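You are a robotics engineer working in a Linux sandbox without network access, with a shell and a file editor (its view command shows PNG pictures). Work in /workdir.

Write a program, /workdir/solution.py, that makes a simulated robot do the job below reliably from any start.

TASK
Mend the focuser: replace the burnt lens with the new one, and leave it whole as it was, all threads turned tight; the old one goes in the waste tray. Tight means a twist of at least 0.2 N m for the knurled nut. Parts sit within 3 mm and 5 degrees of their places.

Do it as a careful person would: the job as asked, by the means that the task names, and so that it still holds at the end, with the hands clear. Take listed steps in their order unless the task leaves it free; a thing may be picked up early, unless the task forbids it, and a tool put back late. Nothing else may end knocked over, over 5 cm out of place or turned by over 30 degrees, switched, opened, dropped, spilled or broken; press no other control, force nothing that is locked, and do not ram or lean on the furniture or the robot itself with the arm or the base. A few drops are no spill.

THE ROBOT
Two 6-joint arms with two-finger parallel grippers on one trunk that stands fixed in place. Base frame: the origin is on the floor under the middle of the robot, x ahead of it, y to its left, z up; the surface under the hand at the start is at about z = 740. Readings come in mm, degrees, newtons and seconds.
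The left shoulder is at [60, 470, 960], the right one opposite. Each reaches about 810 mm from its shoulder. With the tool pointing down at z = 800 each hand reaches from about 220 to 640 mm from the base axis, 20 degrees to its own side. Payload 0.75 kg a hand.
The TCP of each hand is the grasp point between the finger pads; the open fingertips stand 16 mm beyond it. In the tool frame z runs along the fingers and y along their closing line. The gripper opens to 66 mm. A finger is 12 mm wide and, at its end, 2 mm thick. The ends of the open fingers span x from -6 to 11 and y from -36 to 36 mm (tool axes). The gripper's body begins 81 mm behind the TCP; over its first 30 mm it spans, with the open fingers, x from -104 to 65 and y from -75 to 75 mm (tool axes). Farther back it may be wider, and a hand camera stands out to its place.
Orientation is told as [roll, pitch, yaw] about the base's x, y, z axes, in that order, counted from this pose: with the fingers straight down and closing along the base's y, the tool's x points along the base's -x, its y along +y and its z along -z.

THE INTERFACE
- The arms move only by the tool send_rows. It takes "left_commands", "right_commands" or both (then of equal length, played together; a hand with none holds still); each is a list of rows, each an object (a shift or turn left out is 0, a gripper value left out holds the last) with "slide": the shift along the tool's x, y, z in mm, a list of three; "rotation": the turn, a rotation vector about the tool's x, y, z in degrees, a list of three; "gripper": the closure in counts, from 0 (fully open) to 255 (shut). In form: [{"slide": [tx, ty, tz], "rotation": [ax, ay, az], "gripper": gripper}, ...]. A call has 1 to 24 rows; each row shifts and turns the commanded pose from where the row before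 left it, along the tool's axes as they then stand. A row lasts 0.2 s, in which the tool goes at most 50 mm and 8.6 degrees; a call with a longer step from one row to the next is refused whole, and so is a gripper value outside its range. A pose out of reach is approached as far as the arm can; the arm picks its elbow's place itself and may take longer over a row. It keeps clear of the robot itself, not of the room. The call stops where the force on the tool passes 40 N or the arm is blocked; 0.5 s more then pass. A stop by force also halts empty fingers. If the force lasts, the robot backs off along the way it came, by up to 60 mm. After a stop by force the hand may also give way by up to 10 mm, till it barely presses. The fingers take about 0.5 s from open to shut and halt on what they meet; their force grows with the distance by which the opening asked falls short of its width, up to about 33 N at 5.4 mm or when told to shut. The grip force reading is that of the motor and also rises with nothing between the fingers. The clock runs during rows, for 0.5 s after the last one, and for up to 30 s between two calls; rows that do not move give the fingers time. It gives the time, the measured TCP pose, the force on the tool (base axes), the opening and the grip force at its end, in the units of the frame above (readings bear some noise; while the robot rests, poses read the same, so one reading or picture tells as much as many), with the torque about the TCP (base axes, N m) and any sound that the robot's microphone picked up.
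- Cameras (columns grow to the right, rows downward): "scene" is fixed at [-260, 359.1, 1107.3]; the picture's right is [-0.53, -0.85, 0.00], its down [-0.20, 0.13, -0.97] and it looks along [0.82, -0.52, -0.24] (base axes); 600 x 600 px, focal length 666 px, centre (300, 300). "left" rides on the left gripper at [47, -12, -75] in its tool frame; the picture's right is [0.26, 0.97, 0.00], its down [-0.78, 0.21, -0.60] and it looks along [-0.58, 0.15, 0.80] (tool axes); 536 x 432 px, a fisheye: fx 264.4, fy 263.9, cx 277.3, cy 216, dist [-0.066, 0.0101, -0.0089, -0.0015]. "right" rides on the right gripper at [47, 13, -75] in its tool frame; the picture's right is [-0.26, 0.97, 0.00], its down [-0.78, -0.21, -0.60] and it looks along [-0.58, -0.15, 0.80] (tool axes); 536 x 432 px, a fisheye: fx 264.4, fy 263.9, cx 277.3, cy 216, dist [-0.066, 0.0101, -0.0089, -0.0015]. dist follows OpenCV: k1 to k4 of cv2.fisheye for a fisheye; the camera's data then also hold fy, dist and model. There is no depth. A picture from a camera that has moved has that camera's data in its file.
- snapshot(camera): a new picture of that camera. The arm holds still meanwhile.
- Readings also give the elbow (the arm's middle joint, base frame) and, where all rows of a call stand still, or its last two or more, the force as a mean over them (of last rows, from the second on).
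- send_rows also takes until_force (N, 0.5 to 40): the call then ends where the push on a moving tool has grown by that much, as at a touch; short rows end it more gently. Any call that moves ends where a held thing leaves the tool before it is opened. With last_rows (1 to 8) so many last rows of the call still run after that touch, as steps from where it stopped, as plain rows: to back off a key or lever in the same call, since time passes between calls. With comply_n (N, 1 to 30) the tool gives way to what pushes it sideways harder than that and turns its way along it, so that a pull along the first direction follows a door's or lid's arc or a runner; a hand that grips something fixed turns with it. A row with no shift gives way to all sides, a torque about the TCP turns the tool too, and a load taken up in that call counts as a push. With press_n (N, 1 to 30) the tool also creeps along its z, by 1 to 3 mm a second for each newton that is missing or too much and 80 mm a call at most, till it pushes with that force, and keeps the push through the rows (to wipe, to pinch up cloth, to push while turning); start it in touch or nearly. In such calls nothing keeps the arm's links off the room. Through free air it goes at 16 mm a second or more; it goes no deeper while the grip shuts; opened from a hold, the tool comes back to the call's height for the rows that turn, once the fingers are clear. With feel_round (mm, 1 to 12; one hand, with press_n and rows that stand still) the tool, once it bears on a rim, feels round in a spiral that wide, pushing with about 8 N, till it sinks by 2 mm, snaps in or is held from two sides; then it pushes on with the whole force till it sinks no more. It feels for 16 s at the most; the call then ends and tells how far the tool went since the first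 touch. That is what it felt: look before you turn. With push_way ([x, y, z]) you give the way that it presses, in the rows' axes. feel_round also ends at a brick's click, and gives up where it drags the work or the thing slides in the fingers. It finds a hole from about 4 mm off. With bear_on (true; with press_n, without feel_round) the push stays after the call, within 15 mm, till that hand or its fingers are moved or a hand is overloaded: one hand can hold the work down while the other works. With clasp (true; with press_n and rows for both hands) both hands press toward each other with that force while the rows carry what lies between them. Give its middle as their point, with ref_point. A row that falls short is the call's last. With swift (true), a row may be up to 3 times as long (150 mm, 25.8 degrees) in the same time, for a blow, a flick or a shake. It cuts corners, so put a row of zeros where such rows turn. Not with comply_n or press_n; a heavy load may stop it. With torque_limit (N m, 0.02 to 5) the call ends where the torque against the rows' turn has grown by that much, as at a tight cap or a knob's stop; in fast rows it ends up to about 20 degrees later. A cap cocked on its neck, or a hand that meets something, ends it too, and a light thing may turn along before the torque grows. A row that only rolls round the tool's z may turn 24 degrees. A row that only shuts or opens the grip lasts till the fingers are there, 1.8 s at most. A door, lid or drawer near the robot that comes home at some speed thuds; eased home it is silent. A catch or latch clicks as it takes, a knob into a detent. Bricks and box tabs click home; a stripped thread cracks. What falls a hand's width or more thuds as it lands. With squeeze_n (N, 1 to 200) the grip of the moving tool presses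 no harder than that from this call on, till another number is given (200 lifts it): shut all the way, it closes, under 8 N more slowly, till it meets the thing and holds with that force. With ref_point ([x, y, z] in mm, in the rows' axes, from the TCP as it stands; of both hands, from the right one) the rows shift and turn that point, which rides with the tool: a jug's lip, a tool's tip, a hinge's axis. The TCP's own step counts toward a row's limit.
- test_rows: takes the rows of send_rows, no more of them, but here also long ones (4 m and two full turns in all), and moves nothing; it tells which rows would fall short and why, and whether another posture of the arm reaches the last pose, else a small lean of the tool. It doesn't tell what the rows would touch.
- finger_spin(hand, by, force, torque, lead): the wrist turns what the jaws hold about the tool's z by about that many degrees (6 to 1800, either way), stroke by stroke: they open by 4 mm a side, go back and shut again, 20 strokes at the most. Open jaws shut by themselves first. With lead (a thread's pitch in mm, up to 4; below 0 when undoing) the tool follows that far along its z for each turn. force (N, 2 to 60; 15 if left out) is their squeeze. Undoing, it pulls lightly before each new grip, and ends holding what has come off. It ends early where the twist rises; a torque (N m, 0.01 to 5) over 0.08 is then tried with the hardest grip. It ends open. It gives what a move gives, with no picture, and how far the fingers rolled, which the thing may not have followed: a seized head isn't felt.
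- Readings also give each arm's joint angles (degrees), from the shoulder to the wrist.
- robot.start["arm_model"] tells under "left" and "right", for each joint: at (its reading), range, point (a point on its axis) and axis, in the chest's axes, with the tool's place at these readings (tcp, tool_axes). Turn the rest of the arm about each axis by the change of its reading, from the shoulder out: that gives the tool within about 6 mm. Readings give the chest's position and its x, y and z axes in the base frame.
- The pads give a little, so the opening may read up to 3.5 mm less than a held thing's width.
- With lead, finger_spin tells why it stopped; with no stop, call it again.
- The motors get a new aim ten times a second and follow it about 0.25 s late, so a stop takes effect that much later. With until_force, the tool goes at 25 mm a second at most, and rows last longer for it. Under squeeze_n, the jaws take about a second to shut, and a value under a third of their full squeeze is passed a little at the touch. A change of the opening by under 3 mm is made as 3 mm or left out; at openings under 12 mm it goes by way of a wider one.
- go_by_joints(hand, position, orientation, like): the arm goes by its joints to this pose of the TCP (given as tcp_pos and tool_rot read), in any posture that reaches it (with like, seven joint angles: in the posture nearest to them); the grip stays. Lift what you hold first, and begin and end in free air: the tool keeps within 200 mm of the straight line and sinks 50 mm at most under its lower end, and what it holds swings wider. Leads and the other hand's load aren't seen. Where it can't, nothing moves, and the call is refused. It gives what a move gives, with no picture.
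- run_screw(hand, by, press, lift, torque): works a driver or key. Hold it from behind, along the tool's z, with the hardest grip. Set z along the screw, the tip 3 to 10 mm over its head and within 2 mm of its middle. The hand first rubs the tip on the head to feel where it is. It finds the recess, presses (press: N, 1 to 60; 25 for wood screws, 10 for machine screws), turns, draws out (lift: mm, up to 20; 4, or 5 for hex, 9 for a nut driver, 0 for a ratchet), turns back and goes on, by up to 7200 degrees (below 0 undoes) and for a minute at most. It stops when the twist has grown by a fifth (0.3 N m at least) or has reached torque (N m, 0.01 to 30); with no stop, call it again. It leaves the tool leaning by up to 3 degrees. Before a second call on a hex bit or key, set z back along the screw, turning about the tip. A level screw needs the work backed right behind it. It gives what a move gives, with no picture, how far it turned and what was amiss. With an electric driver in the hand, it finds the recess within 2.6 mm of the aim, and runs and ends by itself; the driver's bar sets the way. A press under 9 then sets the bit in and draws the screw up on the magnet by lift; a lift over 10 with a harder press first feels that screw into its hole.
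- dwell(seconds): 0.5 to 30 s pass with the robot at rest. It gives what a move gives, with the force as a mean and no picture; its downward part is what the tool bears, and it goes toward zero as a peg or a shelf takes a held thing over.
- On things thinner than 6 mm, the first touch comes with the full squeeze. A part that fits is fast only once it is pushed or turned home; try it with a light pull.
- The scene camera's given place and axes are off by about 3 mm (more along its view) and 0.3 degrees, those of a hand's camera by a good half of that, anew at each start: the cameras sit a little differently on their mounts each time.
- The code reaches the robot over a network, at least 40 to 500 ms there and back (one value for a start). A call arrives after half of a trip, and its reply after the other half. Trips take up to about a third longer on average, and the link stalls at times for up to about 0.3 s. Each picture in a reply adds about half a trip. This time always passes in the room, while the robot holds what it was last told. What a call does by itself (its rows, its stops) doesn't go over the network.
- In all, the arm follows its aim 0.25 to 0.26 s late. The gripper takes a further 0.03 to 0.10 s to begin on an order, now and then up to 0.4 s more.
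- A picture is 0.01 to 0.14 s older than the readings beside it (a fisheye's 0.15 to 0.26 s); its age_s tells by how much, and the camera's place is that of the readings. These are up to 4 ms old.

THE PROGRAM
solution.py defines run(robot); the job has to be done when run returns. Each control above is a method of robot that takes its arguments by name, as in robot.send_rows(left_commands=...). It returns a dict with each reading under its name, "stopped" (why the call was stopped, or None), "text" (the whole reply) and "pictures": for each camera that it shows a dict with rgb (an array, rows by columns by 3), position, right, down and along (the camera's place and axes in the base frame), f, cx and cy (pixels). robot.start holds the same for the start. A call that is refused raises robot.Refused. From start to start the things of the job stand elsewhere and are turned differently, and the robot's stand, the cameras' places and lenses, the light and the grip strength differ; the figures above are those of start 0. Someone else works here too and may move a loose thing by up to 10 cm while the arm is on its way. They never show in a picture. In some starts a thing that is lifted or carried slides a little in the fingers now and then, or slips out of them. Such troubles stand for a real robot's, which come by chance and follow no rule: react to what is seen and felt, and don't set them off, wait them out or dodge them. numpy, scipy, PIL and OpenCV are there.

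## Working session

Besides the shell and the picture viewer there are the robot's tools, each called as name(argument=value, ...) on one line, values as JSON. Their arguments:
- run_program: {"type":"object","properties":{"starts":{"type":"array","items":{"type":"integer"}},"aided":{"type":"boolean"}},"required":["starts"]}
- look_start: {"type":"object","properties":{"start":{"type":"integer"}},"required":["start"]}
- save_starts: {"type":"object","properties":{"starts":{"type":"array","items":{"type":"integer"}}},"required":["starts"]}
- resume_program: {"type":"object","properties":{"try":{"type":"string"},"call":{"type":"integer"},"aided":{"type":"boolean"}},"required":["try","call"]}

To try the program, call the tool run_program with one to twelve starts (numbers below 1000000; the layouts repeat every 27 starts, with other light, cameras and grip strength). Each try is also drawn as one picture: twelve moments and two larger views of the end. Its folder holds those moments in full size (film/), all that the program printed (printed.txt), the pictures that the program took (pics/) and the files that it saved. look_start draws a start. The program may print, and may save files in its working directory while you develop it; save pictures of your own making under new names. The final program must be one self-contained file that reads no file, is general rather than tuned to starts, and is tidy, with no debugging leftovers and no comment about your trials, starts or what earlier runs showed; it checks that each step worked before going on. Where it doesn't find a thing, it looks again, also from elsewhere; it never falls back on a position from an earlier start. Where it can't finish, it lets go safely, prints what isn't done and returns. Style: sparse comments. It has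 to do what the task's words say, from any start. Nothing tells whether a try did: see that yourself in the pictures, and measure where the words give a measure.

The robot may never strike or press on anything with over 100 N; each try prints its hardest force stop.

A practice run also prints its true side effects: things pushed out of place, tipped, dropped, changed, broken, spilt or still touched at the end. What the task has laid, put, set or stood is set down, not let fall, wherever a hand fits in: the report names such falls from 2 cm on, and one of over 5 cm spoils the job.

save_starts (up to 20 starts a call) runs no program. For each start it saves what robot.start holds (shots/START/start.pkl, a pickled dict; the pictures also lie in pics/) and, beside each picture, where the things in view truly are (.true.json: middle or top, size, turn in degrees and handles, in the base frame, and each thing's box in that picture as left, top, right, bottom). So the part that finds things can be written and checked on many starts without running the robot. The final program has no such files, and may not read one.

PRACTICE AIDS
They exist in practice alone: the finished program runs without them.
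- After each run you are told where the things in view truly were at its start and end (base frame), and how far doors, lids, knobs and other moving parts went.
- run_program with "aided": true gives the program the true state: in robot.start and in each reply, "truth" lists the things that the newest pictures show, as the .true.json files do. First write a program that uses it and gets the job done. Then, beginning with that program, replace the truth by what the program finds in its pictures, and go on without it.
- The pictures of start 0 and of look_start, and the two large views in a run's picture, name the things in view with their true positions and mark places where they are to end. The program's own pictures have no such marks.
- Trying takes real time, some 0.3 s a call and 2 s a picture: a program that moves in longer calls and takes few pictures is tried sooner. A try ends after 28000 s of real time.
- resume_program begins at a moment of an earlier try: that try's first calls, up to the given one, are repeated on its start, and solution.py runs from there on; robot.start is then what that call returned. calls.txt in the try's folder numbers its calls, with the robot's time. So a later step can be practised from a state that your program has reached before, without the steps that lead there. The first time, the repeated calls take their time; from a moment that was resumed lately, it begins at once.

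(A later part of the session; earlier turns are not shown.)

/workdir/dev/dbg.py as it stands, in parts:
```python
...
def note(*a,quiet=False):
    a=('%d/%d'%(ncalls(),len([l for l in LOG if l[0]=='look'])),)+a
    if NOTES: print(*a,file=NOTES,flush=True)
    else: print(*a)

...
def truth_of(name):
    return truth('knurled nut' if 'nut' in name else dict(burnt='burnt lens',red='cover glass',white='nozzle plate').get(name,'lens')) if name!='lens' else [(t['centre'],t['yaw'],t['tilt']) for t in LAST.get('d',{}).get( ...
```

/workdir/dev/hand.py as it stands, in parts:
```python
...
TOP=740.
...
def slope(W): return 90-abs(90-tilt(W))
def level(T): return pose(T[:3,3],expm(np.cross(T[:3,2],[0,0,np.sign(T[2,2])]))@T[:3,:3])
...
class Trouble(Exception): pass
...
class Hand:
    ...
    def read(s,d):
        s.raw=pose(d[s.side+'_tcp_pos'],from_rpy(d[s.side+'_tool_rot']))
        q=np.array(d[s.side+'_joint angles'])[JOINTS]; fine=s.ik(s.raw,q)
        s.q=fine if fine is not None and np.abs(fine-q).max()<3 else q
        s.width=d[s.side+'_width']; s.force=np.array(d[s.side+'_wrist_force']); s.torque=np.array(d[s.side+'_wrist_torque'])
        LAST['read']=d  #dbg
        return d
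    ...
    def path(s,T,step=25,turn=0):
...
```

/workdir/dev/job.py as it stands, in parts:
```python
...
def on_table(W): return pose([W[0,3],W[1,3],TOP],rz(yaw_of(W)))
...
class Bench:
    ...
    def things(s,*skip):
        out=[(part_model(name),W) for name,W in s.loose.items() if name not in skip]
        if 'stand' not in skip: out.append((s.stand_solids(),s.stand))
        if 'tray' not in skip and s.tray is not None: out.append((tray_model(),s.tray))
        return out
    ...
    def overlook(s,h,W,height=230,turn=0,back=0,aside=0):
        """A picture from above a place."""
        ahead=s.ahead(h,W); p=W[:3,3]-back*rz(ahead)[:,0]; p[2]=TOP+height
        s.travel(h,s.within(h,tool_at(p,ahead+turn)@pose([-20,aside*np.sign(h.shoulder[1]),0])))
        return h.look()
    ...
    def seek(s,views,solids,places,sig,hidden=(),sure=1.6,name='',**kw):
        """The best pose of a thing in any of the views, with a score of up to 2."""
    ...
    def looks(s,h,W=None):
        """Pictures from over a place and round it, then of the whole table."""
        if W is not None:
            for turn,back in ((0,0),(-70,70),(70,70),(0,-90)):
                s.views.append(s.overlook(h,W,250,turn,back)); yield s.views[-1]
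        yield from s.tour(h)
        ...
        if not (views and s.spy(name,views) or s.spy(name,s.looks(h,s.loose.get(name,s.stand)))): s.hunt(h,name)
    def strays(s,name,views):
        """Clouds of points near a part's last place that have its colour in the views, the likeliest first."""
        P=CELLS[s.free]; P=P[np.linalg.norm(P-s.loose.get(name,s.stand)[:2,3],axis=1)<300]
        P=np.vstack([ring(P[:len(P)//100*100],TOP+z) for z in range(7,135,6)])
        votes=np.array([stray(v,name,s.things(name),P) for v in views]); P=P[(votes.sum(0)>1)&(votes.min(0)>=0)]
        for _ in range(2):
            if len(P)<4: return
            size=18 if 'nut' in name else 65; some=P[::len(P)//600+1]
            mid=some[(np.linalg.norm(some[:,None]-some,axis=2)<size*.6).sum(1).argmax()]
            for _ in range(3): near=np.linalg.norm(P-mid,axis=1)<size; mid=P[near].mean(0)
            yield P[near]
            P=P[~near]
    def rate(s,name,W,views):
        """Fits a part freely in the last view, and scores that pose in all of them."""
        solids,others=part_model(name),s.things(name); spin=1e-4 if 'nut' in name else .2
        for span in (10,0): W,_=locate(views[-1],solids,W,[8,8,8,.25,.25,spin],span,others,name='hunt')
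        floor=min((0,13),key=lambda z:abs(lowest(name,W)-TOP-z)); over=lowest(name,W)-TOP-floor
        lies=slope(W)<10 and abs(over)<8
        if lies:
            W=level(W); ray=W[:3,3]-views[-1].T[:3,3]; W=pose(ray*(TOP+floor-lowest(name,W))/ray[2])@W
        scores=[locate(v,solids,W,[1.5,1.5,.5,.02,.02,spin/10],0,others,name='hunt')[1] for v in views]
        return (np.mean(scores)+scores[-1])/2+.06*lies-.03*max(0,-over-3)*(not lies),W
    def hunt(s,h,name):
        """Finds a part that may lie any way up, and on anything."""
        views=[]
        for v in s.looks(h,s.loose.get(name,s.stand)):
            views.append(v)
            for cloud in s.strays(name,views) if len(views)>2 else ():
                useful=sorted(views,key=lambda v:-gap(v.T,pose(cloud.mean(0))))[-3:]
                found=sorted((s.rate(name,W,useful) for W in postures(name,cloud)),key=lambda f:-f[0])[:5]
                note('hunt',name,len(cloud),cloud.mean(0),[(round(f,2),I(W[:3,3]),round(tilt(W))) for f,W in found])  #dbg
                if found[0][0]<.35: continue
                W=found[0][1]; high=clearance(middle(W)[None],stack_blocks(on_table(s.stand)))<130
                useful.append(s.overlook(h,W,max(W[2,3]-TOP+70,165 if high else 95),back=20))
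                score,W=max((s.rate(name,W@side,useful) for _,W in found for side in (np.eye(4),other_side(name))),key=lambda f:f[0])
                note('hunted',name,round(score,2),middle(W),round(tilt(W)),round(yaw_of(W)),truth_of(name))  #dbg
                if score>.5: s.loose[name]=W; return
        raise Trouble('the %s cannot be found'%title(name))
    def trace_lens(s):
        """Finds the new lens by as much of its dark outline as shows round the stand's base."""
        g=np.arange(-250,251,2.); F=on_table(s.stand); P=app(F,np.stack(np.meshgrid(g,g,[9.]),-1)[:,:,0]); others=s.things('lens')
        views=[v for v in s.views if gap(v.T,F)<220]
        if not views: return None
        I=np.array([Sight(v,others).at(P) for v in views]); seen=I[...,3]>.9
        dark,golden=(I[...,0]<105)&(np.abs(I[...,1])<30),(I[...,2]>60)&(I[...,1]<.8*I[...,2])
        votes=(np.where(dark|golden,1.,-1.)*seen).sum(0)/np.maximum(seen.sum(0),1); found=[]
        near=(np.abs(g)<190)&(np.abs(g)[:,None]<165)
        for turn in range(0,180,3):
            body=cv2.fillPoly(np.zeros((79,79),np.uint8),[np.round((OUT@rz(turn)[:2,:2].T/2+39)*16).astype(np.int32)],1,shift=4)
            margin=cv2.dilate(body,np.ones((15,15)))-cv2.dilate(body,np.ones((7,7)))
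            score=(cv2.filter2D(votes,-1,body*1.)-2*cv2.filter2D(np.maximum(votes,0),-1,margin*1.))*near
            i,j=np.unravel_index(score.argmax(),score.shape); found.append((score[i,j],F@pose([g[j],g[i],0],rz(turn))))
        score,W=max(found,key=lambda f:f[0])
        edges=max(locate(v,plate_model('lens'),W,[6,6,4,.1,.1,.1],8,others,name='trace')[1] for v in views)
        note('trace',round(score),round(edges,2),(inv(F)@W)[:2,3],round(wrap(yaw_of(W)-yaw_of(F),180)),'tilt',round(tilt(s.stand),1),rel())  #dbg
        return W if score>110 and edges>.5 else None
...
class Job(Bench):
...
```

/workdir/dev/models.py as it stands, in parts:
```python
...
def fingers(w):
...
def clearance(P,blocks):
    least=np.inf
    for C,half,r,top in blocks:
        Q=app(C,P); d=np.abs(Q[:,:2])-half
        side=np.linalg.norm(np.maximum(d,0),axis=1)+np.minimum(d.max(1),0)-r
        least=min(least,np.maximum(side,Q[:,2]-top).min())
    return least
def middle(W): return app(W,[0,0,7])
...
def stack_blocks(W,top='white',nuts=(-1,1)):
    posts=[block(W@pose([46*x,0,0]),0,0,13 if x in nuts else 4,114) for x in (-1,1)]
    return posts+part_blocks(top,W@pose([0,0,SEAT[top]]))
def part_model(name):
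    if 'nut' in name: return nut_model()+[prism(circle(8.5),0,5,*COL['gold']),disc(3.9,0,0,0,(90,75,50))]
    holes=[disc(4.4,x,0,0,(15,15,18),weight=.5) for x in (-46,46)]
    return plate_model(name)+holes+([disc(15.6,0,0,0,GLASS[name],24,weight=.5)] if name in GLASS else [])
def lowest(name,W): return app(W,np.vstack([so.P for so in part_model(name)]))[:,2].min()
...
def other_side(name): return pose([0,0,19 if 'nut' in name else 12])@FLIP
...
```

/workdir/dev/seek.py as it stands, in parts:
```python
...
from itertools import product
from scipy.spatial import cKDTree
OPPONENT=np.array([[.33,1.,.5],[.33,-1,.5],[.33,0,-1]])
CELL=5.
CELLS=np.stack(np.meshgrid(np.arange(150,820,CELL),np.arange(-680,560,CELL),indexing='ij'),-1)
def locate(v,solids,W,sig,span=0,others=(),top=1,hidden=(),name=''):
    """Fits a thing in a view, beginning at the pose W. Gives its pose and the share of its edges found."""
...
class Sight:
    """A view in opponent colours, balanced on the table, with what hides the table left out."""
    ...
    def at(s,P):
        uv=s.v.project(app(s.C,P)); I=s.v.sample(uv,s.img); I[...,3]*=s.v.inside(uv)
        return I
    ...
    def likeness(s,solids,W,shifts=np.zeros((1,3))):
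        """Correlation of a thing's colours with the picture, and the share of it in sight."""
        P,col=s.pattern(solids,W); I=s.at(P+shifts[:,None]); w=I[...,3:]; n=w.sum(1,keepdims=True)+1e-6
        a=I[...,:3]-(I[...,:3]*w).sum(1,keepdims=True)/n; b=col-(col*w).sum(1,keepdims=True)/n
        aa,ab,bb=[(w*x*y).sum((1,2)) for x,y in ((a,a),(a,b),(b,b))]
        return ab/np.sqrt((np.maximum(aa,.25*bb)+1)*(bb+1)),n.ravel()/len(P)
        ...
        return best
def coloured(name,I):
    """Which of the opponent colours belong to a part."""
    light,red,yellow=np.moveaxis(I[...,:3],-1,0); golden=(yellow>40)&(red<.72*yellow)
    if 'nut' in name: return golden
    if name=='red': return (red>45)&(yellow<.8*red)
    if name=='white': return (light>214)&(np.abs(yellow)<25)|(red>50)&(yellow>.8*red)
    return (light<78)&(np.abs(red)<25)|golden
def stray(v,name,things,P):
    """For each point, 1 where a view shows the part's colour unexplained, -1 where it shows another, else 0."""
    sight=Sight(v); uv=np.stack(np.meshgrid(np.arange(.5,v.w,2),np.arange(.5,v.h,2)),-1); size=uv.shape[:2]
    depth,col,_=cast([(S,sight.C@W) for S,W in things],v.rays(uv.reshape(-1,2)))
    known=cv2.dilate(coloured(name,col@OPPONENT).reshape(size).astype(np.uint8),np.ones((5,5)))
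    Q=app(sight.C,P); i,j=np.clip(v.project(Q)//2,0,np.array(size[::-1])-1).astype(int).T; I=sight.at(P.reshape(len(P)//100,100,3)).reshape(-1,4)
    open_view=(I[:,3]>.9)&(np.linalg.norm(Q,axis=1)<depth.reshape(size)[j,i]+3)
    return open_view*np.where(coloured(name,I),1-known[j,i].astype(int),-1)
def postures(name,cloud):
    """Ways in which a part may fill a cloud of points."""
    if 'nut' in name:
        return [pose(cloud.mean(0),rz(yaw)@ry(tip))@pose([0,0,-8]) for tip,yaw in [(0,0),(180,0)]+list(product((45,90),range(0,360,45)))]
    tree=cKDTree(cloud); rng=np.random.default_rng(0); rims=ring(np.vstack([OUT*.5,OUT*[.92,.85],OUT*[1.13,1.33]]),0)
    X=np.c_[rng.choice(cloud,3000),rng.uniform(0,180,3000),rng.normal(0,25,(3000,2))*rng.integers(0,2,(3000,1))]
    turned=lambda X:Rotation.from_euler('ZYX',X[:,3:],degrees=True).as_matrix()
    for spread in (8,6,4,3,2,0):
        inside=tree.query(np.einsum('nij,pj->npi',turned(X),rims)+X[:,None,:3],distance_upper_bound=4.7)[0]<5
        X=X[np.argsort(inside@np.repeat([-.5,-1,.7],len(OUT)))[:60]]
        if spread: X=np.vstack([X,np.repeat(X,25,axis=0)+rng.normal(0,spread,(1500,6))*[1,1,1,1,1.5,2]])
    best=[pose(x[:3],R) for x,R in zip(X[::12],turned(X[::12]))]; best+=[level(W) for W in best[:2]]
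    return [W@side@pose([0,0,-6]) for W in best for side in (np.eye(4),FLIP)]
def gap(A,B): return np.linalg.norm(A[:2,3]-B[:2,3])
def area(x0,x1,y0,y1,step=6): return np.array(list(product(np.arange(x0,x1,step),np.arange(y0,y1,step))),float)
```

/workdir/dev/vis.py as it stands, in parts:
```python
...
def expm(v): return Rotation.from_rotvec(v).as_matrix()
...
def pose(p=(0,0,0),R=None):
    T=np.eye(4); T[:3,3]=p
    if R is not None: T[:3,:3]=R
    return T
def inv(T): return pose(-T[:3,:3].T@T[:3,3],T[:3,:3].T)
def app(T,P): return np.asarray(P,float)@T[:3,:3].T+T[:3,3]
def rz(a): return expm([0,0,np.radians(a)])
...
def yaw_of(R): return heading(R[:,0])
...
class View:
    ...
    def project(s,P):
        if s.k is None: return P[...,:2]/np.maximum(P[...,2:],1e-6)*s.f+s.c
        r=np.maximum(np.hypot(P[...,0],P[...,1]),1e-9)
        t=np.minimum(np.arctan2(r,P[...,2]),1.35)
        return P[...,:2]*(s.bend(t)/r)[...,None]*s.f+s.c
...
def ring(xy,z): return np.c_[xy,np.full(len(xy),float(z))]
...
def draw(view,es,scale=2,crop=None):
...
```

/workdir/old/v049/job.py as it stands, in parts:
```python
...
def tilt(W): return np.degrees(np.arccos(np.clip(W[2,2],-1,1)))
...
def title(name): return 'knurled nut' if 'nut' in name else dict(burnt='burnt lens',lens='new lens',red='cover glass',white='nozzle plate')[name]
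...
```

View /workdir/tmp/a.png

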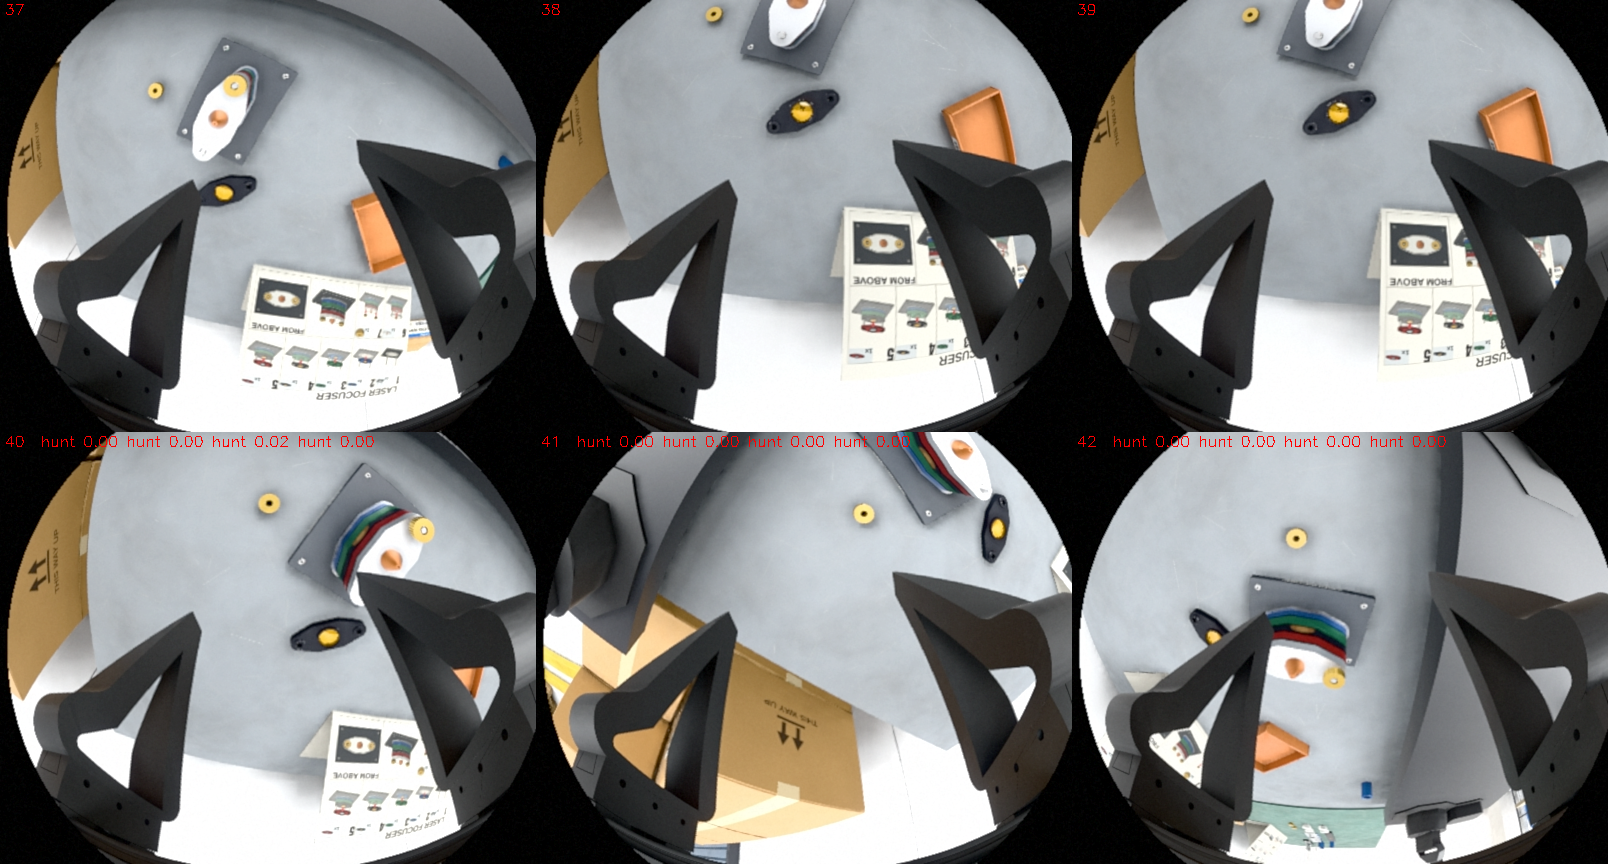

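```bash
cd /workdir; mkdir -p old/v050 && cp dev/*.py old/v050/; python3 - <<'E'
import re
p='dev/seek.py'; s=open(p).read()
a=s.index('def coloured'); b=s.index('def stray(')
s=s[:a]+'''def coloured(name,I):
    """Which of the opponent colours belong to a part. A dark plate is told by its glass."""
    light,red,yellow=np.moveaxis(I[...,:3],-1,0)
    if name=='red': return (red>45)&(yellow<.8*red)
    if name=='white': return (light>214)&(np.abs(yellow)<25)|(red>50)&(yellow>.8*red)
    return (yellow>(20 if name=='burnt' else 40))&(red<.8*yellow)
'''+s[b:]
a=s.index('def postures'); b=s.index('def gap(')
s=s[:a]+'''def postures(name,mid):
    """Ways in which a part may lie with its middle at a point."""
    if 'nut' in name: lies=[np.eye(3),ry(180)]+[rz(yaw)@ry(tip) for tip in (45,90) for yaw in range(0,360,45)]
    else:
        leans=[(0,0),(25,0),(-25,0),(0,15),(0,-15),(60,0),(-60,0),(0,35),(0,-35)]
        lies=[rz(yaw)@ry(tip)@expm([np.radians(roll+side),0,0]) for yaw in range(0,180,12) for roll,tip in leans for side in (0,180)]
    return [pose(mid,R)@pose([0,0,-8]) for R in lies]
'''+s[b:]
s=s.replace('from scipy.spatial import cKDTree\n','')
s=s.replace("return open_view*np.where(coloured(name,I),1-known[j,i].astype(int),-1)","return open_view*np.where(coloured(name,I),1-known[j,i].astype(int),-1)")
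open(p,'w').write(s)
p='dev/job.py'; s=open(p).read()
a=s.index('    def strays('); b=s.index('    def rate(')
s=s[:a]+'''    def strays(s,name,views):
        """Places where the views agree on a part's colour and it could rest, the nearest to its last place first."""
        last=s.loose.get(name,s.stand)[:3,3]; P=CELLS[s.free]; P=P[np.linalg.norm(P-last[:2],axis=1)<300]
        P=np.vstack([ring(P,TOP+z) for z in range(7,135,5)]); Q=np.abs(app(inv(on_table(s.stand)),P))
        P=P[(Q[:,2]<42)|(Q[:,0]<100)&(Q[:,1]<70)]; P=P[:len(P)//100*100]
        votes=np.array([stray(v,name,s.things(name),P) for v in views]); P=P[(votes.sum(0)>1)&(votes.min(0)>=0)]
        size=65 if name in ('red','white') else 20; found=[]
        while len(P)>2 and len(found)<12:
            some=P[::len(P)//600+1]; mid=some[(np.linalg.norm(some[:,None]-some,axis=2)<size*.6).sum(1).argmax()]
            for _ in range(3): near=np.linalg.norm(P-mid,axis=1)<size; mid=P[near].mean(0)
            found.append((np.linalg.norm(mid-last)+900/near.sum(),mid)); P=P[~near]
        return [mid for _,mid in sorted(found,key=lambda f:f[0])[:3]]
    def guesses(s,name,mid,views):
        """The best fits of a part round a point, with their scores."""
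        sights=[Sight(v,[(S,W) for S,W in s.things(name) if gap(W,pose(mid))>150]) for v in views]; solids=part_model(name)
        ways=sorted(postures(name,mid),key=lambda W:-sum(sight.likeness(solids,W)[0][0] for sight in sights))
        return sorted((s.rate(name,W,views) for W in ways[:18]),key=lambda f:-f[0])[:5]
'''+s[b:]
s=s.replace("lies=slope(W)<10 and abs(over)<8","lies=slope(W)<(20 if 'nut' in name else 10) and abs(over)<8")
s=s.replace('''            for cloud in s.strays(name,views) if len(views)>2 else ():
                useful=sorted(views,key=lambda v:-gap(v.T,pose(cloud.mean(0))))[-3:]
                found=sorted((s.rate(name,W,useful) for W in postures(name,cloud)),key=lambda f:-f[0])[:5]
                note('hunt',name,len(cloud),cloud.mean(0),[(round(f,2),I(W[:3,3]),round(tilt(W))) for f,W in found])  #dbg
''','''            for mid in s.strays(name,views) if len(views)>2 else ():
                useful=sorted(views,key=lambda v:-gap(v.T,pose(mid)))[-3:]; found=s.guesses(name,mid,useful)
                note('hunt',name,mid,' '.join('%.2f %d,%d,%d t%d'%(f,*middle(W),tilt(W)) for f,W in found))  #dbg
''')
open(p,'w').write(s)
E
cat > tmp/t.py <<'E'
import sys,time;sys.path[:0]=['/workdir/dev']
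from job import *
import seek,job
seek.note=lambda *a,**k:0
class R: start=pickle.load(open('/workdir/shots/0/start.pkl','rb'))
def load(r):
    L=pickle.load(open('/workdir/runs/%s/log.pkl'%r,'rb')); out={}
    for l in L:
        if l[0]=='look':
            v=View(l[3]); m=l[4]; v.T=pose(m['raw'][:3,3]+m['dp'],m['dR']@m['raw'][:3,:3])@m['mount']; v.blind=[(fingers(m['width']),inv(m['mount']))]; v.n=m['n']; out[v.n]=v
    return L,out
def last(L,name,n): return [l[3] for l in L if l[0]=='fit' and l[2]==name and l[1]<n and l[4]>.6][-1]
def test(j,name,vs,truth=''):
    t=time.time(); mids=j.strays(name,vs); print(name,'truth',truth,'strays',[I(m) for m in mids],round(time.time()-t,1))
    for mid in mids[:1]:
        t1=time.time(); useful=sorted(vs,key=lambda v:-gap(v.T,pose(mid)))[-3:]; found=j.guesses(name,mid,useful)
        print('   ',' | '.join('%.2f %d,%d,%d t%d y%d'%(f,*middle(W),tilt(W),yaw_of(W)) for f,W in found),round(time.time()-t1,1))
def job_at(r,n):
    L,V=load(r); j=Job(R()); j.free[(CELLS[...,0]>200)&(CELLS[...,0]<660)&(CELLS[...,1]>-545)]=True
    j.stand=on_table(last(L,'stand',n)); j.tray=on_table(last(L,'tray',n)); return j,L,V
j,L,V=job_at('050_start23',31); j.loose={'lens':pose([391,-249,740])}; test(j,'lens',[V[31],V[32],V[33]],'396,-247,757 y106 t25')
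j.loose={'lens':pose([343,-220,740])}; n=[l[1] for l in L if l[0]=='fit' and l[2]=='hunt']; print(sorted(set(n))[:12]); n0=min(n); test(j,'lens',[V[n0],V[n0+1],V[n0+2]],'343,-220 t180')
j,L,V=job_at('050_start26',30); j.loose={'lens':last(L,'lens',30),'nut -1':pose([350,-280,740])}; del j.nuts[-1]; test(j,'nut -1',[V[40],V[41],V[42]],'343,-286,747')
j,L,V=job_at('050_start4',33); j.loose={'lens':last(L,'lens',30),'nut -1':pose([508,-302,740]),'nut 1':pose([520,-190,740])}; j.nuts={}; test(j,'nut 1',[V[33],V[34],V[35]],'520,-170,760')
j,L,V=job_at('033_start107',103); j.stack=['blue','green','lens','red','white']; j.stand=pose([346,-163,740],rz(162)); j.tray=pose([497,175,740],rz(39)); j.loose['burnt']=pose([404,84,740])
test(j,'burnt',[V[103],V[106],V[107]],'t180'); test(j,'burnt',[V[104],V[106],V[107]])
j,L,V=job_at('049_start1',79); j.stack=['blue','green','lens','red','white']; j.nuts={}; j.loose={'nut -1':pose([490,-200,740]),'nut 1':pose([555,-255,740])}
test(j,'nut -1',[V[74],V[78],V[79]])
j.stack=['blue','green']; j.loose={'white':pose([315,-196,740],rz(40)),'red':pose([587,-406,740])}
def seeing(p,lo,hi):
    return [v for n,v in V.items() if lo<=n<=hi and Sight(v).at(np.array([[p]],float))[0,0,3]>.9 and np.linalg.norm(v.T[:3,3]-p)<380]
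for name,p,lo,hi in (('white',[315,-196,750],50,73),('red',[587,-406,750],53,66)):
    vs=seeing(p,lo,hi); test(j,name,[vs[0],vs[len(vs)//2],vs[-1]],p)
E
cd tmp && python3 t.py
```

```text
lens truth 396,-247,757 y106 t25 strays [array([ 393, -245,  761]), array([ 392, -249,  779]), array([ 440, -237,  798])] 0.2
    0.41 402,-243,747 t0 y92 | 0.32 400,-246,762 t179 y89 | 0.30 403,-245,761 t158 y94 | 0.28 401,-244,763 t167 y80 | 0.25 397,-235,762 t179 y66 3.6
[15, 16, 17, 18, 23, 24, 25, 26, 31, 32, 33, 34]
lens truth 343,-220 t180 strays [array([ 342, -218,  760]), array([ 338, -230,  776]), array([ 436, -237,  806])] 0.6
    0.99 342,-217,749 t179 y103 | 0.99 342,-217,749 t179 y103 | 0.99 342,-217,749 t179 y103 | 0.99 342,-217,749 t179 y103 | 0.99 342,-217,749 t179 y103 3.1
nut -1 truth 343,-286,747 strays [array([ 343, -290,  759]), array([ 338, -188,  800]), array([ 335, -292,  777])] 0.5
    1.03 343,-288,747 t0 y0 | 1.00 343,-288,747 t179 y179 | 0.85 345,-288,760 t30 y179 | 0.83 344,-290,759 t26 y135 | 0.82 342,-286,757 t21 y-90 1.9
nut 1 truth 520,-170,760 strays [array([ 520, -169,  767]), array([ 513, -174,  797]), array([ 530, -165,  749])] 0.2
    1.02 520,-167,760 t0 y0 | 1.01 522,-166,760 t0 y-135 | 1.01 520,-165,760 t0 y-92 | 1.00 522,-167,760 t0 y-177 | 0.99 519,-165,760 t0 y-47 2.7
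burnt truth t180 strays [array([402,  64, 760]), array([446,  89, 754]), array([394,  58, 777])] 0.2
    0.72 403,61,749 t179 y119 | 0.72 402,61,749 t179 y119 | 0.72 403,61,749 t179 y119 | 0.71 402,61,749 t179 y119 | 0.69 403,61,749 t179 y119 2.7
burnt truth  strays [array([404,  66, 758]), array([439,  85, 765]), array([390,  57, 771])] 0.3
    0.73 405,67,749 t179 y120 | 0.72 403,67,749 t179 y122 | 0.63 407,69,747 t0 y120 | 0.63 407,69,747 t0 y120 | 0.63 407,69,747 t0 y120 3.1
nut -1 truth  strays [array([ 509, -211,  751])] 0.3
    1.04 509,-210,747 t0 y0 | 1.04 509,-210,747 t0 y0 | 1.04 509,-210,747 t0 y44 | 1.04 509,-209,747 t0 y-46 | 1.04 511,-209,747 t0 y-93 2.1
white truth [315, -196, 750] strays [array([ 315, -197,  759]), array([ 382, -277,  858]), array([ 439, -232,  856])] 0.3
    1.01 315,-196,747 t0 y167 | 1.01 315,-196,747 t0 y-12 | 1.01 315,-196,747 t0 y167 | 1.01 315,-196,747 t0 y167 | 1.01 315,-196,747 t0 y167 2.8
red truth [587, -406, 750] strays [array([ 584, -408,  754])] 0.2
    1.00 586,-405,747 t0 y127 | 1.00 586,-405,747 t0 y127 | 1.00 586,-405,747 t0 y127 | 1.00 586,-405,747 t0 y127 | 1.00 586,-405,747 t0 y127 3.0
```

```bash
cd /workdir; sed -n 95,192p dev/vis.py; cd tmp; cat > t2.py <<'E'
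exec(open('t.py').read().split("j,L,V=job_at('050_start23'")[0])
j,L,V=job_at('050_start23',31); j.loose={'lens':pose([391,-249,740])}
vs=[V[31],V[32],V[33],V[35]]
ims=[]
for roll in (25,-25):
  W=pose([394,-245,757],rz(106)@expm([np.radians(roll),0,0]))@pose([0,0,-8]); print(roll,W[:3,2],[round(Sight(v).likeness(part_model('lens'),W)[0][0],2) for v in vs])
  for k in (vs[:3],vs[1:]):
    f,W1=j.rate('lens',W,k); print(round(f,2),middle(W1),tilt(W1),yaw_of(W1))
  for v in vs:
    LOG.clear(); W2,sc=locate(v,part_model('lens'),W,[3,3,3,.05,.05,.05],0,j.things('lens')); print('  ',v.n,round(sc,2),middle(W2),round(tilt(W2)))
    uv=v.project(app(inv(v.T),W[:3,3][None]))[0].astype(int); ims.append(cv2.resize(draw(v,[LOG[-1][5]],3,[max(0,uv[0]-80),max(0,uv[1]-60),max(0,uv[0]-80)+160,max(0,uv[1]-60)+120]),(440,330)))
cv2.imwrite('a.png',np.vstack([np.hstack(ims[:4]),np.hstack(ims[4:])]))
E
python3 t2.py
```

```text
    t=np.linspace(-a,a,11)
    half=np.vstack([[fx,-fy],c+r*1.005*np.c_[np.cos(t),np.sin(t)],[fx,fy]])
    return np.vstack([half,-half])

TABLE=np.array([178.,182,188])
def cast(scene,d):
    """scene: (solids, pose in the camera) pairs. Gives depth, colour and owner along each ray."""
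    depth=np.full(len(d),np.inf); col=np.tile(TABLE,(len(d),1)); who=np.full(len(d),-1)
    for k,(solids,T) in enumerate(scene):
        eye=inv(T)[:3,3]; dl=d@T[:3,:3]
        for so in solids:
            t,f=so.hit(eye,dl); m=t<depth
            if m.any():
                depth[m]=t[m]; who[m]=k
                col[m]=np.where((f[m]>=len(so.N)-2)[:,None],so.top,so.side)
    return depth,col,who

def edge_points(view,solids,T,others=(),blind=(),gap=2.0,contrast=28):
    eye=inv(T)[:3,3]
    idx=[so.edges(eye) for so in solids]
    P=np.vstack([so.P[i] for so,i in zip(solids,idx)]); Tn=np.vstack([so.Tn[i] for so,i in zip(solids,idx)])
    W=np.concatenate([so.weight*so.len[i] for so,i in zip(solids,idx)])
    ids=np.concatenate([np.c_[np.full(len(i),k),i] for k,i in enumerate(idx)])
    Pc=app(T,P); uv=view.project(Pc); t=(view.project(app(T,P+.1*Tn))-uv)/.1
    W=np.minimum(W*np.linalg.norm(t,axis=1)/4,2); n=unit(t)[:,::-1]*[1,-1]
    r=np.linalg.norm(Pc,axis=1); scene=[(solids,T)]+list(others)
    k=np.flatnonzero(view.inside(uv,6)&(W>0.02))
    k=k[cast(scene,Pc[k]/r[k,None])[0]>r[k]-1.0]
    side=[view.rays(uv[k]+sg*gap*n[k]) for sg in (-1,1)]
    a,b=[cast(scene,d)[1] for d in side]
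    ok=np.linalg.norm(b-a,axis=1)>contrast
    if blind:
        for sg in (-1,1):
            ok&=cast(blind,view.rays(uv[k]+sg*3*n[k]))[2]<0
    k=k[ok]
    return dict(P=P[k],uv=uv[k],n=n[k],w=W[k],a=a[ok],b=b[ok],ids=ids[k])

def find_edges(view,e,reach):
    s=np.arange(-reach-1.5,reach+1.51,.5)
    prof=view.sample(e['uv'][:,None]+s[None,:,None]*e['n'][:,None])
    dc=e['b']-e['a']; g=np.einsum('nsc,nc->ns',prof[:,4:]-prof[:,:-4],unit(dc)); s=s[2:-2]
    peak=(g[:,1:-1]>=g[:,:-2])&(g[:,1:-1]>g[:,2:])
    cap=.45*np.linalg.norm(dc,axis=1)[:,None]
    sc=np.where(peak,np.minimum(g[:,1:-1],cap)*np.exp(-.5*(s[1:-1]/reach)**2)+.05*g[:,1:-1],-1)
    i=sc.argmax(1)+1; r=np.arange(len(i)); g0,g1,g2=g[r,i-1],g[r,i],g[r,i+1]
    off=s[i]+.25*(g0-g2)/np.minimum(g0-2*g1+g2,-1e-6)
    good=(sc.max(1)>0)&(g1>np.maximum(7,.2*cap[:,0]))
    return np.where(good,off,0),good*np.clip(g1/35,0,1)

def nudge(T,x): return T@pose(x[:3],expm(x[3:6]))
def fit(view,solids,T,others=(),blind=(),prior=None,reaches=(8,5,3,2.5,2.5)):
    """Edge fit of a pose in the camera. prior: (pose, six sigmas in the object's axes)."""
    for reach in reaches:
        e=edge_points(view,solids,T,others,blind)
        if len(e['P'])<8: return T,0.,None
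        off,q=find_edges(view,e,reach)
        target=(e['uv']*e['n']).sum(1)+off
        pol=np.clip((e['b']-e['a']).sum(1)/150,-1,1); bias=0.
        res=lambda T:(view.project(app(T,e['P']))*e['n']).sum(1)-target
        for it in range(4):
            r0=res(T); J=np.array([(res(nudge(T,np.eye(6)[j]*1e-3))-r0)/1e-3 for j in range(6)]+[pol]).T
            r=r0+bias*pol
            c=max(.5,reach/(2+it*1.5)); w=e['w']*q/(1+(r/c)**2)**2
            H=(J.T*w)@J; b=(J.T*w)@r
            H[6,6]+=1/.3**2; b[6]+=bias/.3**2
            D=inv(prior[0])@T if prior else np.eye(4); sg=np.array(prior[1] if prior else [100]*3+[1]*3,float)
            H[:6,:6]+=np.diag(1/sg**2); b[:6]+=np.r_[D[:3,3],logm(D[:3,:3])]/sg**2
            x=-np.linalg.solve(H,b); T=nudge(T,x); bias+=x[6]
    r=res(T)+bias*pol
    e.update(r=r,q=q,target=target,pol=pol,bias=bias,cov=np.linalg.inv(H)[:6,:6],wr=w)
    return T,float((e['w']*(q>0)*(np.abs(r)<1)).sum()/e['w'].sum()),e

def shift_search(view,solids,T,others=(),blind=(),span=40,top=1):
    """Turns the line of sight so that the model's edges meet those of the picture."""
    e=edge_points(view,solids,T,others,blind)
    if len(e['P'])<8: return [T]
    k=slice(None,None,max(1,len(e['P'])//250))
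    img=cv2.GaussianBlur(view.img,(0,0),1.5)
    g=np.arange(-span,span+1,2.); S=np.stack(np.meshgrid(g,g),-1).reshape(-1,2)
    uv=e['uv'][k][:,None]+S; n=e['n'][k][:,None]*2.5; dc=(e['b']-e['a'])[k]
    d=np.einsum('nsc,nc->ns',view.sample(uv+n,img)-view.sample(uv-n,img),unit(dc))
    sc=(np.clip(d/(.5*np.linalg.norm(dc,axis=1)[:,None]),-.5,1)*e['w'][k][:,None]).sum(0)
    c=e['uv'].mean(0); out=[]
    for _ in range(top):
        best=S[sc.argmax()]; sc[np.linalg.norm(S-best,axis=1)<8]=-np.inf
        out.append(pose(R=expm(np.cross(view.rays(c),view.rays(c+best))))@T)
    return out

def draw(view,es,scale=2,crop=None):
    im=cv2.resize(view.rgb[:,:,::-1],None,fx=scale,fy=scale,interpolation=cv2.INTER_CUBIC)
    im=(255*(im/255.)**.8).astype(np.uint8)
    for e in es:
        if e is None: continue
        for i,uv in enumerate(e['uv']):
            good='r' in e and e['q'][i]>0 and abs(e['r'][i])<1
            cv2.circle(im,tuple(int(round(((v+.5)*scale-.5)*16)) for v in uv),16,(0,200,0) if good else (255,0,255),-1,cv2.LINE_AA,4)
    if crop: im=im[int(crop[1]*scale):int(crop[3]*scale),int(crop[0]*scale):int(crop[2]*scale)]
    return im
25 [0.41 0.12 0.91] [np.float64(0.33), np.float64(0.38), np.float64(0.21), np.float64(0.38)]
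0.29 [ 386.81 -246.56  754.85] 28.179443373935964 105.21619730239627
-0.05 [ 403.72 -246.67  750.05] 37.51337781981055 107.0283962819546
   31 0.32 [ 395.4  -244.9   756.36] 25
   32 0.28 [ 393.9  -245.09  756.09] 25
   33 0.33 [ 388.41 -245.68  755.44] 23
   35 0.36 [ 396.6  -244.23  757.45] 24
-25 [-0.41 -0.12  0.91] [np.float64(0.37), np.float64(0.4), np.float64(0.25), np.float64(0.37)]
0.32 [ 403.26 -243.24  757.03] 16.61349518165772 105.81790359524484
0.62 [ 395.45 -244.13  756.74] 25.708995806219285 105.3662765247675
   31 0.79 [ 395.2  -244.09  757.09] 26
   32 0.3 [ 395.4  -244.67  756.28] 25
   33 0.14 [ 395.   -243.85  756.15] 25
   35 0.81 [ 395.48 -244.1   756.55] 26
```

View /workdir/tmp/a.png

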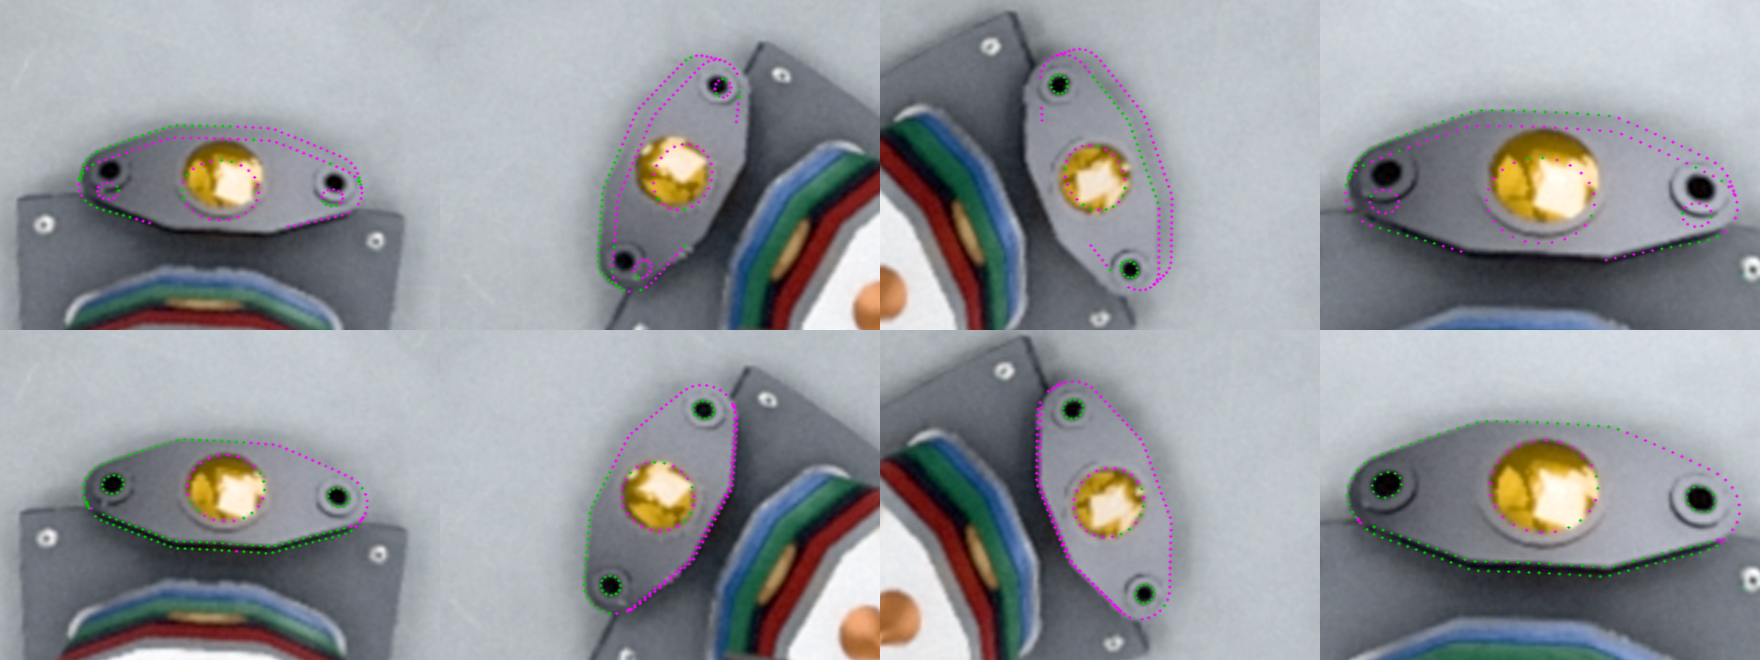

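```bash
cd /workdir; python3 - <<'E'
p='dev/job.py'; s=open(p).read()
a=s.index('    def guesses('); b=s.index('    def trace_lens(')
s=s[:a]+'''    def rate(s,name,W,v,views):
        """Fits a part freely in one view, and scores that pose in all of them."""
        solids,others=part_model(name),s.things(name); spin=1e-4 if 'nut' in name else .2
        for span in (10,0): W,_=locate(v,solids,W,[8,8,8,.25,.25,spin],span,others,name='hunt')
        over=min((lowest(name,W)-TOP-floor for floor in (0,13)),key=abs)
        lies=slope(W)<(20 if 'nut' in name else 10) and abs(over)<8
        if lies:
            floor=lowest(name,W)-over; W=level(W); ray=W[:3,3]-v.T[:3,3]; W=pose(ray*(floor-lowest(name,W))/ray[2])@W
        scores=[locate(view,solids,W,[1.5,1.5,.5,.02,.02,spin/10],0,others,name='hunt')[1] for view in views]
        return (np.mean(scores)+max(scores))/2+.06*lies-.03*max(0,-over-3)*(not lies),W
    def guesses(s,name,mid,views):
        """The best fits of a part round a point, with their scores."""
        sights=[Sight(v) for v in views]; solids=part_model(name)
        ways=sorted(postures(name,mid),key=lambda W:-sum(sight.likeness(solids,W)[0][0] for sight in sights))
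        return sorted((s.rate(name,W,v,views) for W in ways[:24] for v in views),key=lambda f:-f[0])[:5]
    def hunt(s,h,name):
        """Finds a part that may lie any way up, and on anything."""
        views=[]
        for v in s.looks(h,s.loose.get(name,s.stand)):
            views.append(v)
            for mid in s.strays(name,views) if len(views)>2 else ():
                useful=sorted(views,key=lambda v:gap(v.T,pose(mid)))[:3]; found=s.guesses(name,mid,useful)
                note('hunt',name,mid,' '.join('%.2f %d,%d,%d t%d'%(f,*middle(W),tilt(W)) for f,W in found))  #dbg
                if found[0][0]<.4: continue
                W=found[0][1]; high=clearance(middle(W)[None],stack_blocks(on_table(s.stand)))<130
                close=s.overlook(h,W,max(W[2,3]-TOP+70,165 if high else 95),back=20); useful.append(close)
                fits=[s.rate(name,W@side,close,useful) for _,W in found for side in (np.eye(4),other_side(name))]
                score,W=max(fits,key=lambda f:f[0])
                note('hunted',name,round(score,2),middle(W),round(tilt(W)),round(yaw_of(W)),truth_of(name))  #dbg
                if score>.55: s.loose[name]=W; return
        raise Trouble('the %s cannot be found'%title(name))
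'''+s[b:]
open(p,'w').write(s)
E
sed -i 's/useful=sorted(vs,key=lambda v:-gap(v.T,pose(mid)))\[-3:\]/useful=vs/; s/for mid in mids\[:1\]/for mid in mids[:2]/' tmp/t.py; cd tmp; python3 t.py
```

```text
lens truth 396,-247,757 y106 t25 strays [array([ 393, -245,  761]), array([ 392, -249,  779]), array([ 440, -237,  798])] 0.4
    0.42 386,-241,747 t0 y104 | 0.41 402,-243,747 t0 y92 | 0.39 392,-247,760 t0 y118 | 0.37 402,-244,747 t0 y93 | 0.36 397,-253,760 t0 y112 9.7
    0.57 394,-243,762 t27 y106 | 0.45 394,-243,764 t151 y106 | 0.36 396,-240,787 t158 y104 | 0.34 400,-254,786 t22 y107 | 0.33 396,-244,778 t156 y112 10.3
[15, 16, 17, 18, 23, 24, 25, 26, 31, 32, 33, 34]
lens truth 343,-220 t180 strays [array([ 342, -218,  760]), array([ 338, -230,  776]), array([ 436, -237,  806])] 0.4
    0.99 342,-216,749 t179 y103 | 0.99 342,-216,749 t179 y103 | 0.99 342,-216,749 t179 y103 | 0.99 342,-216,749 t179 y103 | 0.99 342,-216,749 t179 y103 9.5
    1.00 342,-215,749 t179 y102 | 1.00 342,-215,749 t179 y102 | 0.99 342,-215,749 t179 y102 | 0.99 342,-215,749 t179 y102 | 0.99 342,-216,749 t179 y103 9.2
nut -1 truth 343,-286,747 strays [array([ 343, -290,  759]), array([ 338, -188,  800]), array([ 335, -292,  777])] 0.2
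    1.03 343,-288,747 t0 y0 | 1.03 344,-288,747 t0 y0 | 1.02 346,-287,747 t0 y0 | 1.00 343,-288,747 t179 y179 | 0.96 343,-289,754 t21 y-179 5.5
    0.68 340,-178,802 t162 y179 | 0.68 339,-181,800 t97 y82 | 0.63 339,-181,800 t101 y82 | 0.57 345,-180,801 t98 y51 | 0.57 338,-178,803 t41 y-44 6.2
nut 1 truth 520,-170,760 strays [array([ 520, -169,  767]), array([ 513, -174,  797]), array([ 530, -165,  749])] 0.5
    1.02 520,-167,760 t0 y0 | 1.01 521,-166,760 t0 y0 | 1.01 522,-166,760 t0 y-135 | 1.01 520,-165,760 t0 y-92 | 1.00 522,-167,760 t0 y-177 7.1
    0.83 516,-170,785 t177 y179 | 0.65 518,-172,794 t33 y-179 | 0.64 515,-170,791 t172 y179 | 0.63 514,-177,787 t10 y0 | 0.62 516,-169,793 t40 y-135 7.7
burnt truth t180 strays [array([402,  64, 760]), array([446,  89, 754]), array([394,  58, 777])] 0.4
    0.72 403,61,749 t179 y119 | 0.72 402,61,749 t179 y119 | 0.72 403,61,749 t179 y119 | 0.71 403,61,749 t179 y119 | 0.71 402,61,749 t179 y119 8.9
    0.26 428,94,747 t0 y159 | 0.26 425,88,749 t179 y164 | 0.25 424,87,747 t0 y161 | 0.20 433,92,749 t179 y162 | 0.20 428,94,747 t0 y154 8.8
burnt truth  strays [array([404,  66, 758]), array([439,  85, 765]), array([390,  57, 771])] 0.4
    0.86 407,69,749 t179 y123 | 0.85 405,68,749 t179 y120 | 0.85 405,68,749 t179 y120 | 0.85 405,67,749 t179 y120 | 0.85 405,68,749 t179 y120 8.7
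    0.25 436,94,760 t0 y171 | 0.24 438,84,767 t142 y131 | 0.23 442,105,760 t0 y165 | 0.22 439,93,762 t179 y175 | 0.22 438,83,759 t17 y122 8.6
nut -1 truth  strays [array([ 509, -211,  751])] 0.4
    1.04 508,-211,747 t0 y0 | 1.04 509,-210,747 t0 y0 | 1.04 509,-210,747 t0 y0 | 1.04 510,-210,747 t0 y0 | 1.04 509,-210,747 t0 y44 5.8
white truth [315, -196, 750] strays [array([ 315, -197,  759]), array([ 382, -277,  858]), array([ 439, -232,  856])] 0.4
    1.03 316,-195,747 t0 y-13 | 1.03 316,-195,747 t0 y166 | 1.03 316,-195,747 t0 y166 | 1.03 316,-195,747 t0 y166 | 1.03 317,-193,747 t0 y-11 9.0
    0.38 384,-276,862 t124 y147 | 0.38 384,-276,862 t124 y147 | 0.32 383,-280,869 t160 y0 | 0.32 383,-280,869 t160 y0 | 0.27 384,-277,866 t160 y169 9.5
red truth [587, -406, 750] strays [array([ 584, -408,  754])] 0.4
    1.00 585,-405,747 t0 y127 | 1.00 586,-406,747 t0 y126 | 1.00 585,-405,747 t0 y127 | 1.00 586,-406,747 t0 y126 | 1.00 586,-406,747 t0 y126 9.3
```

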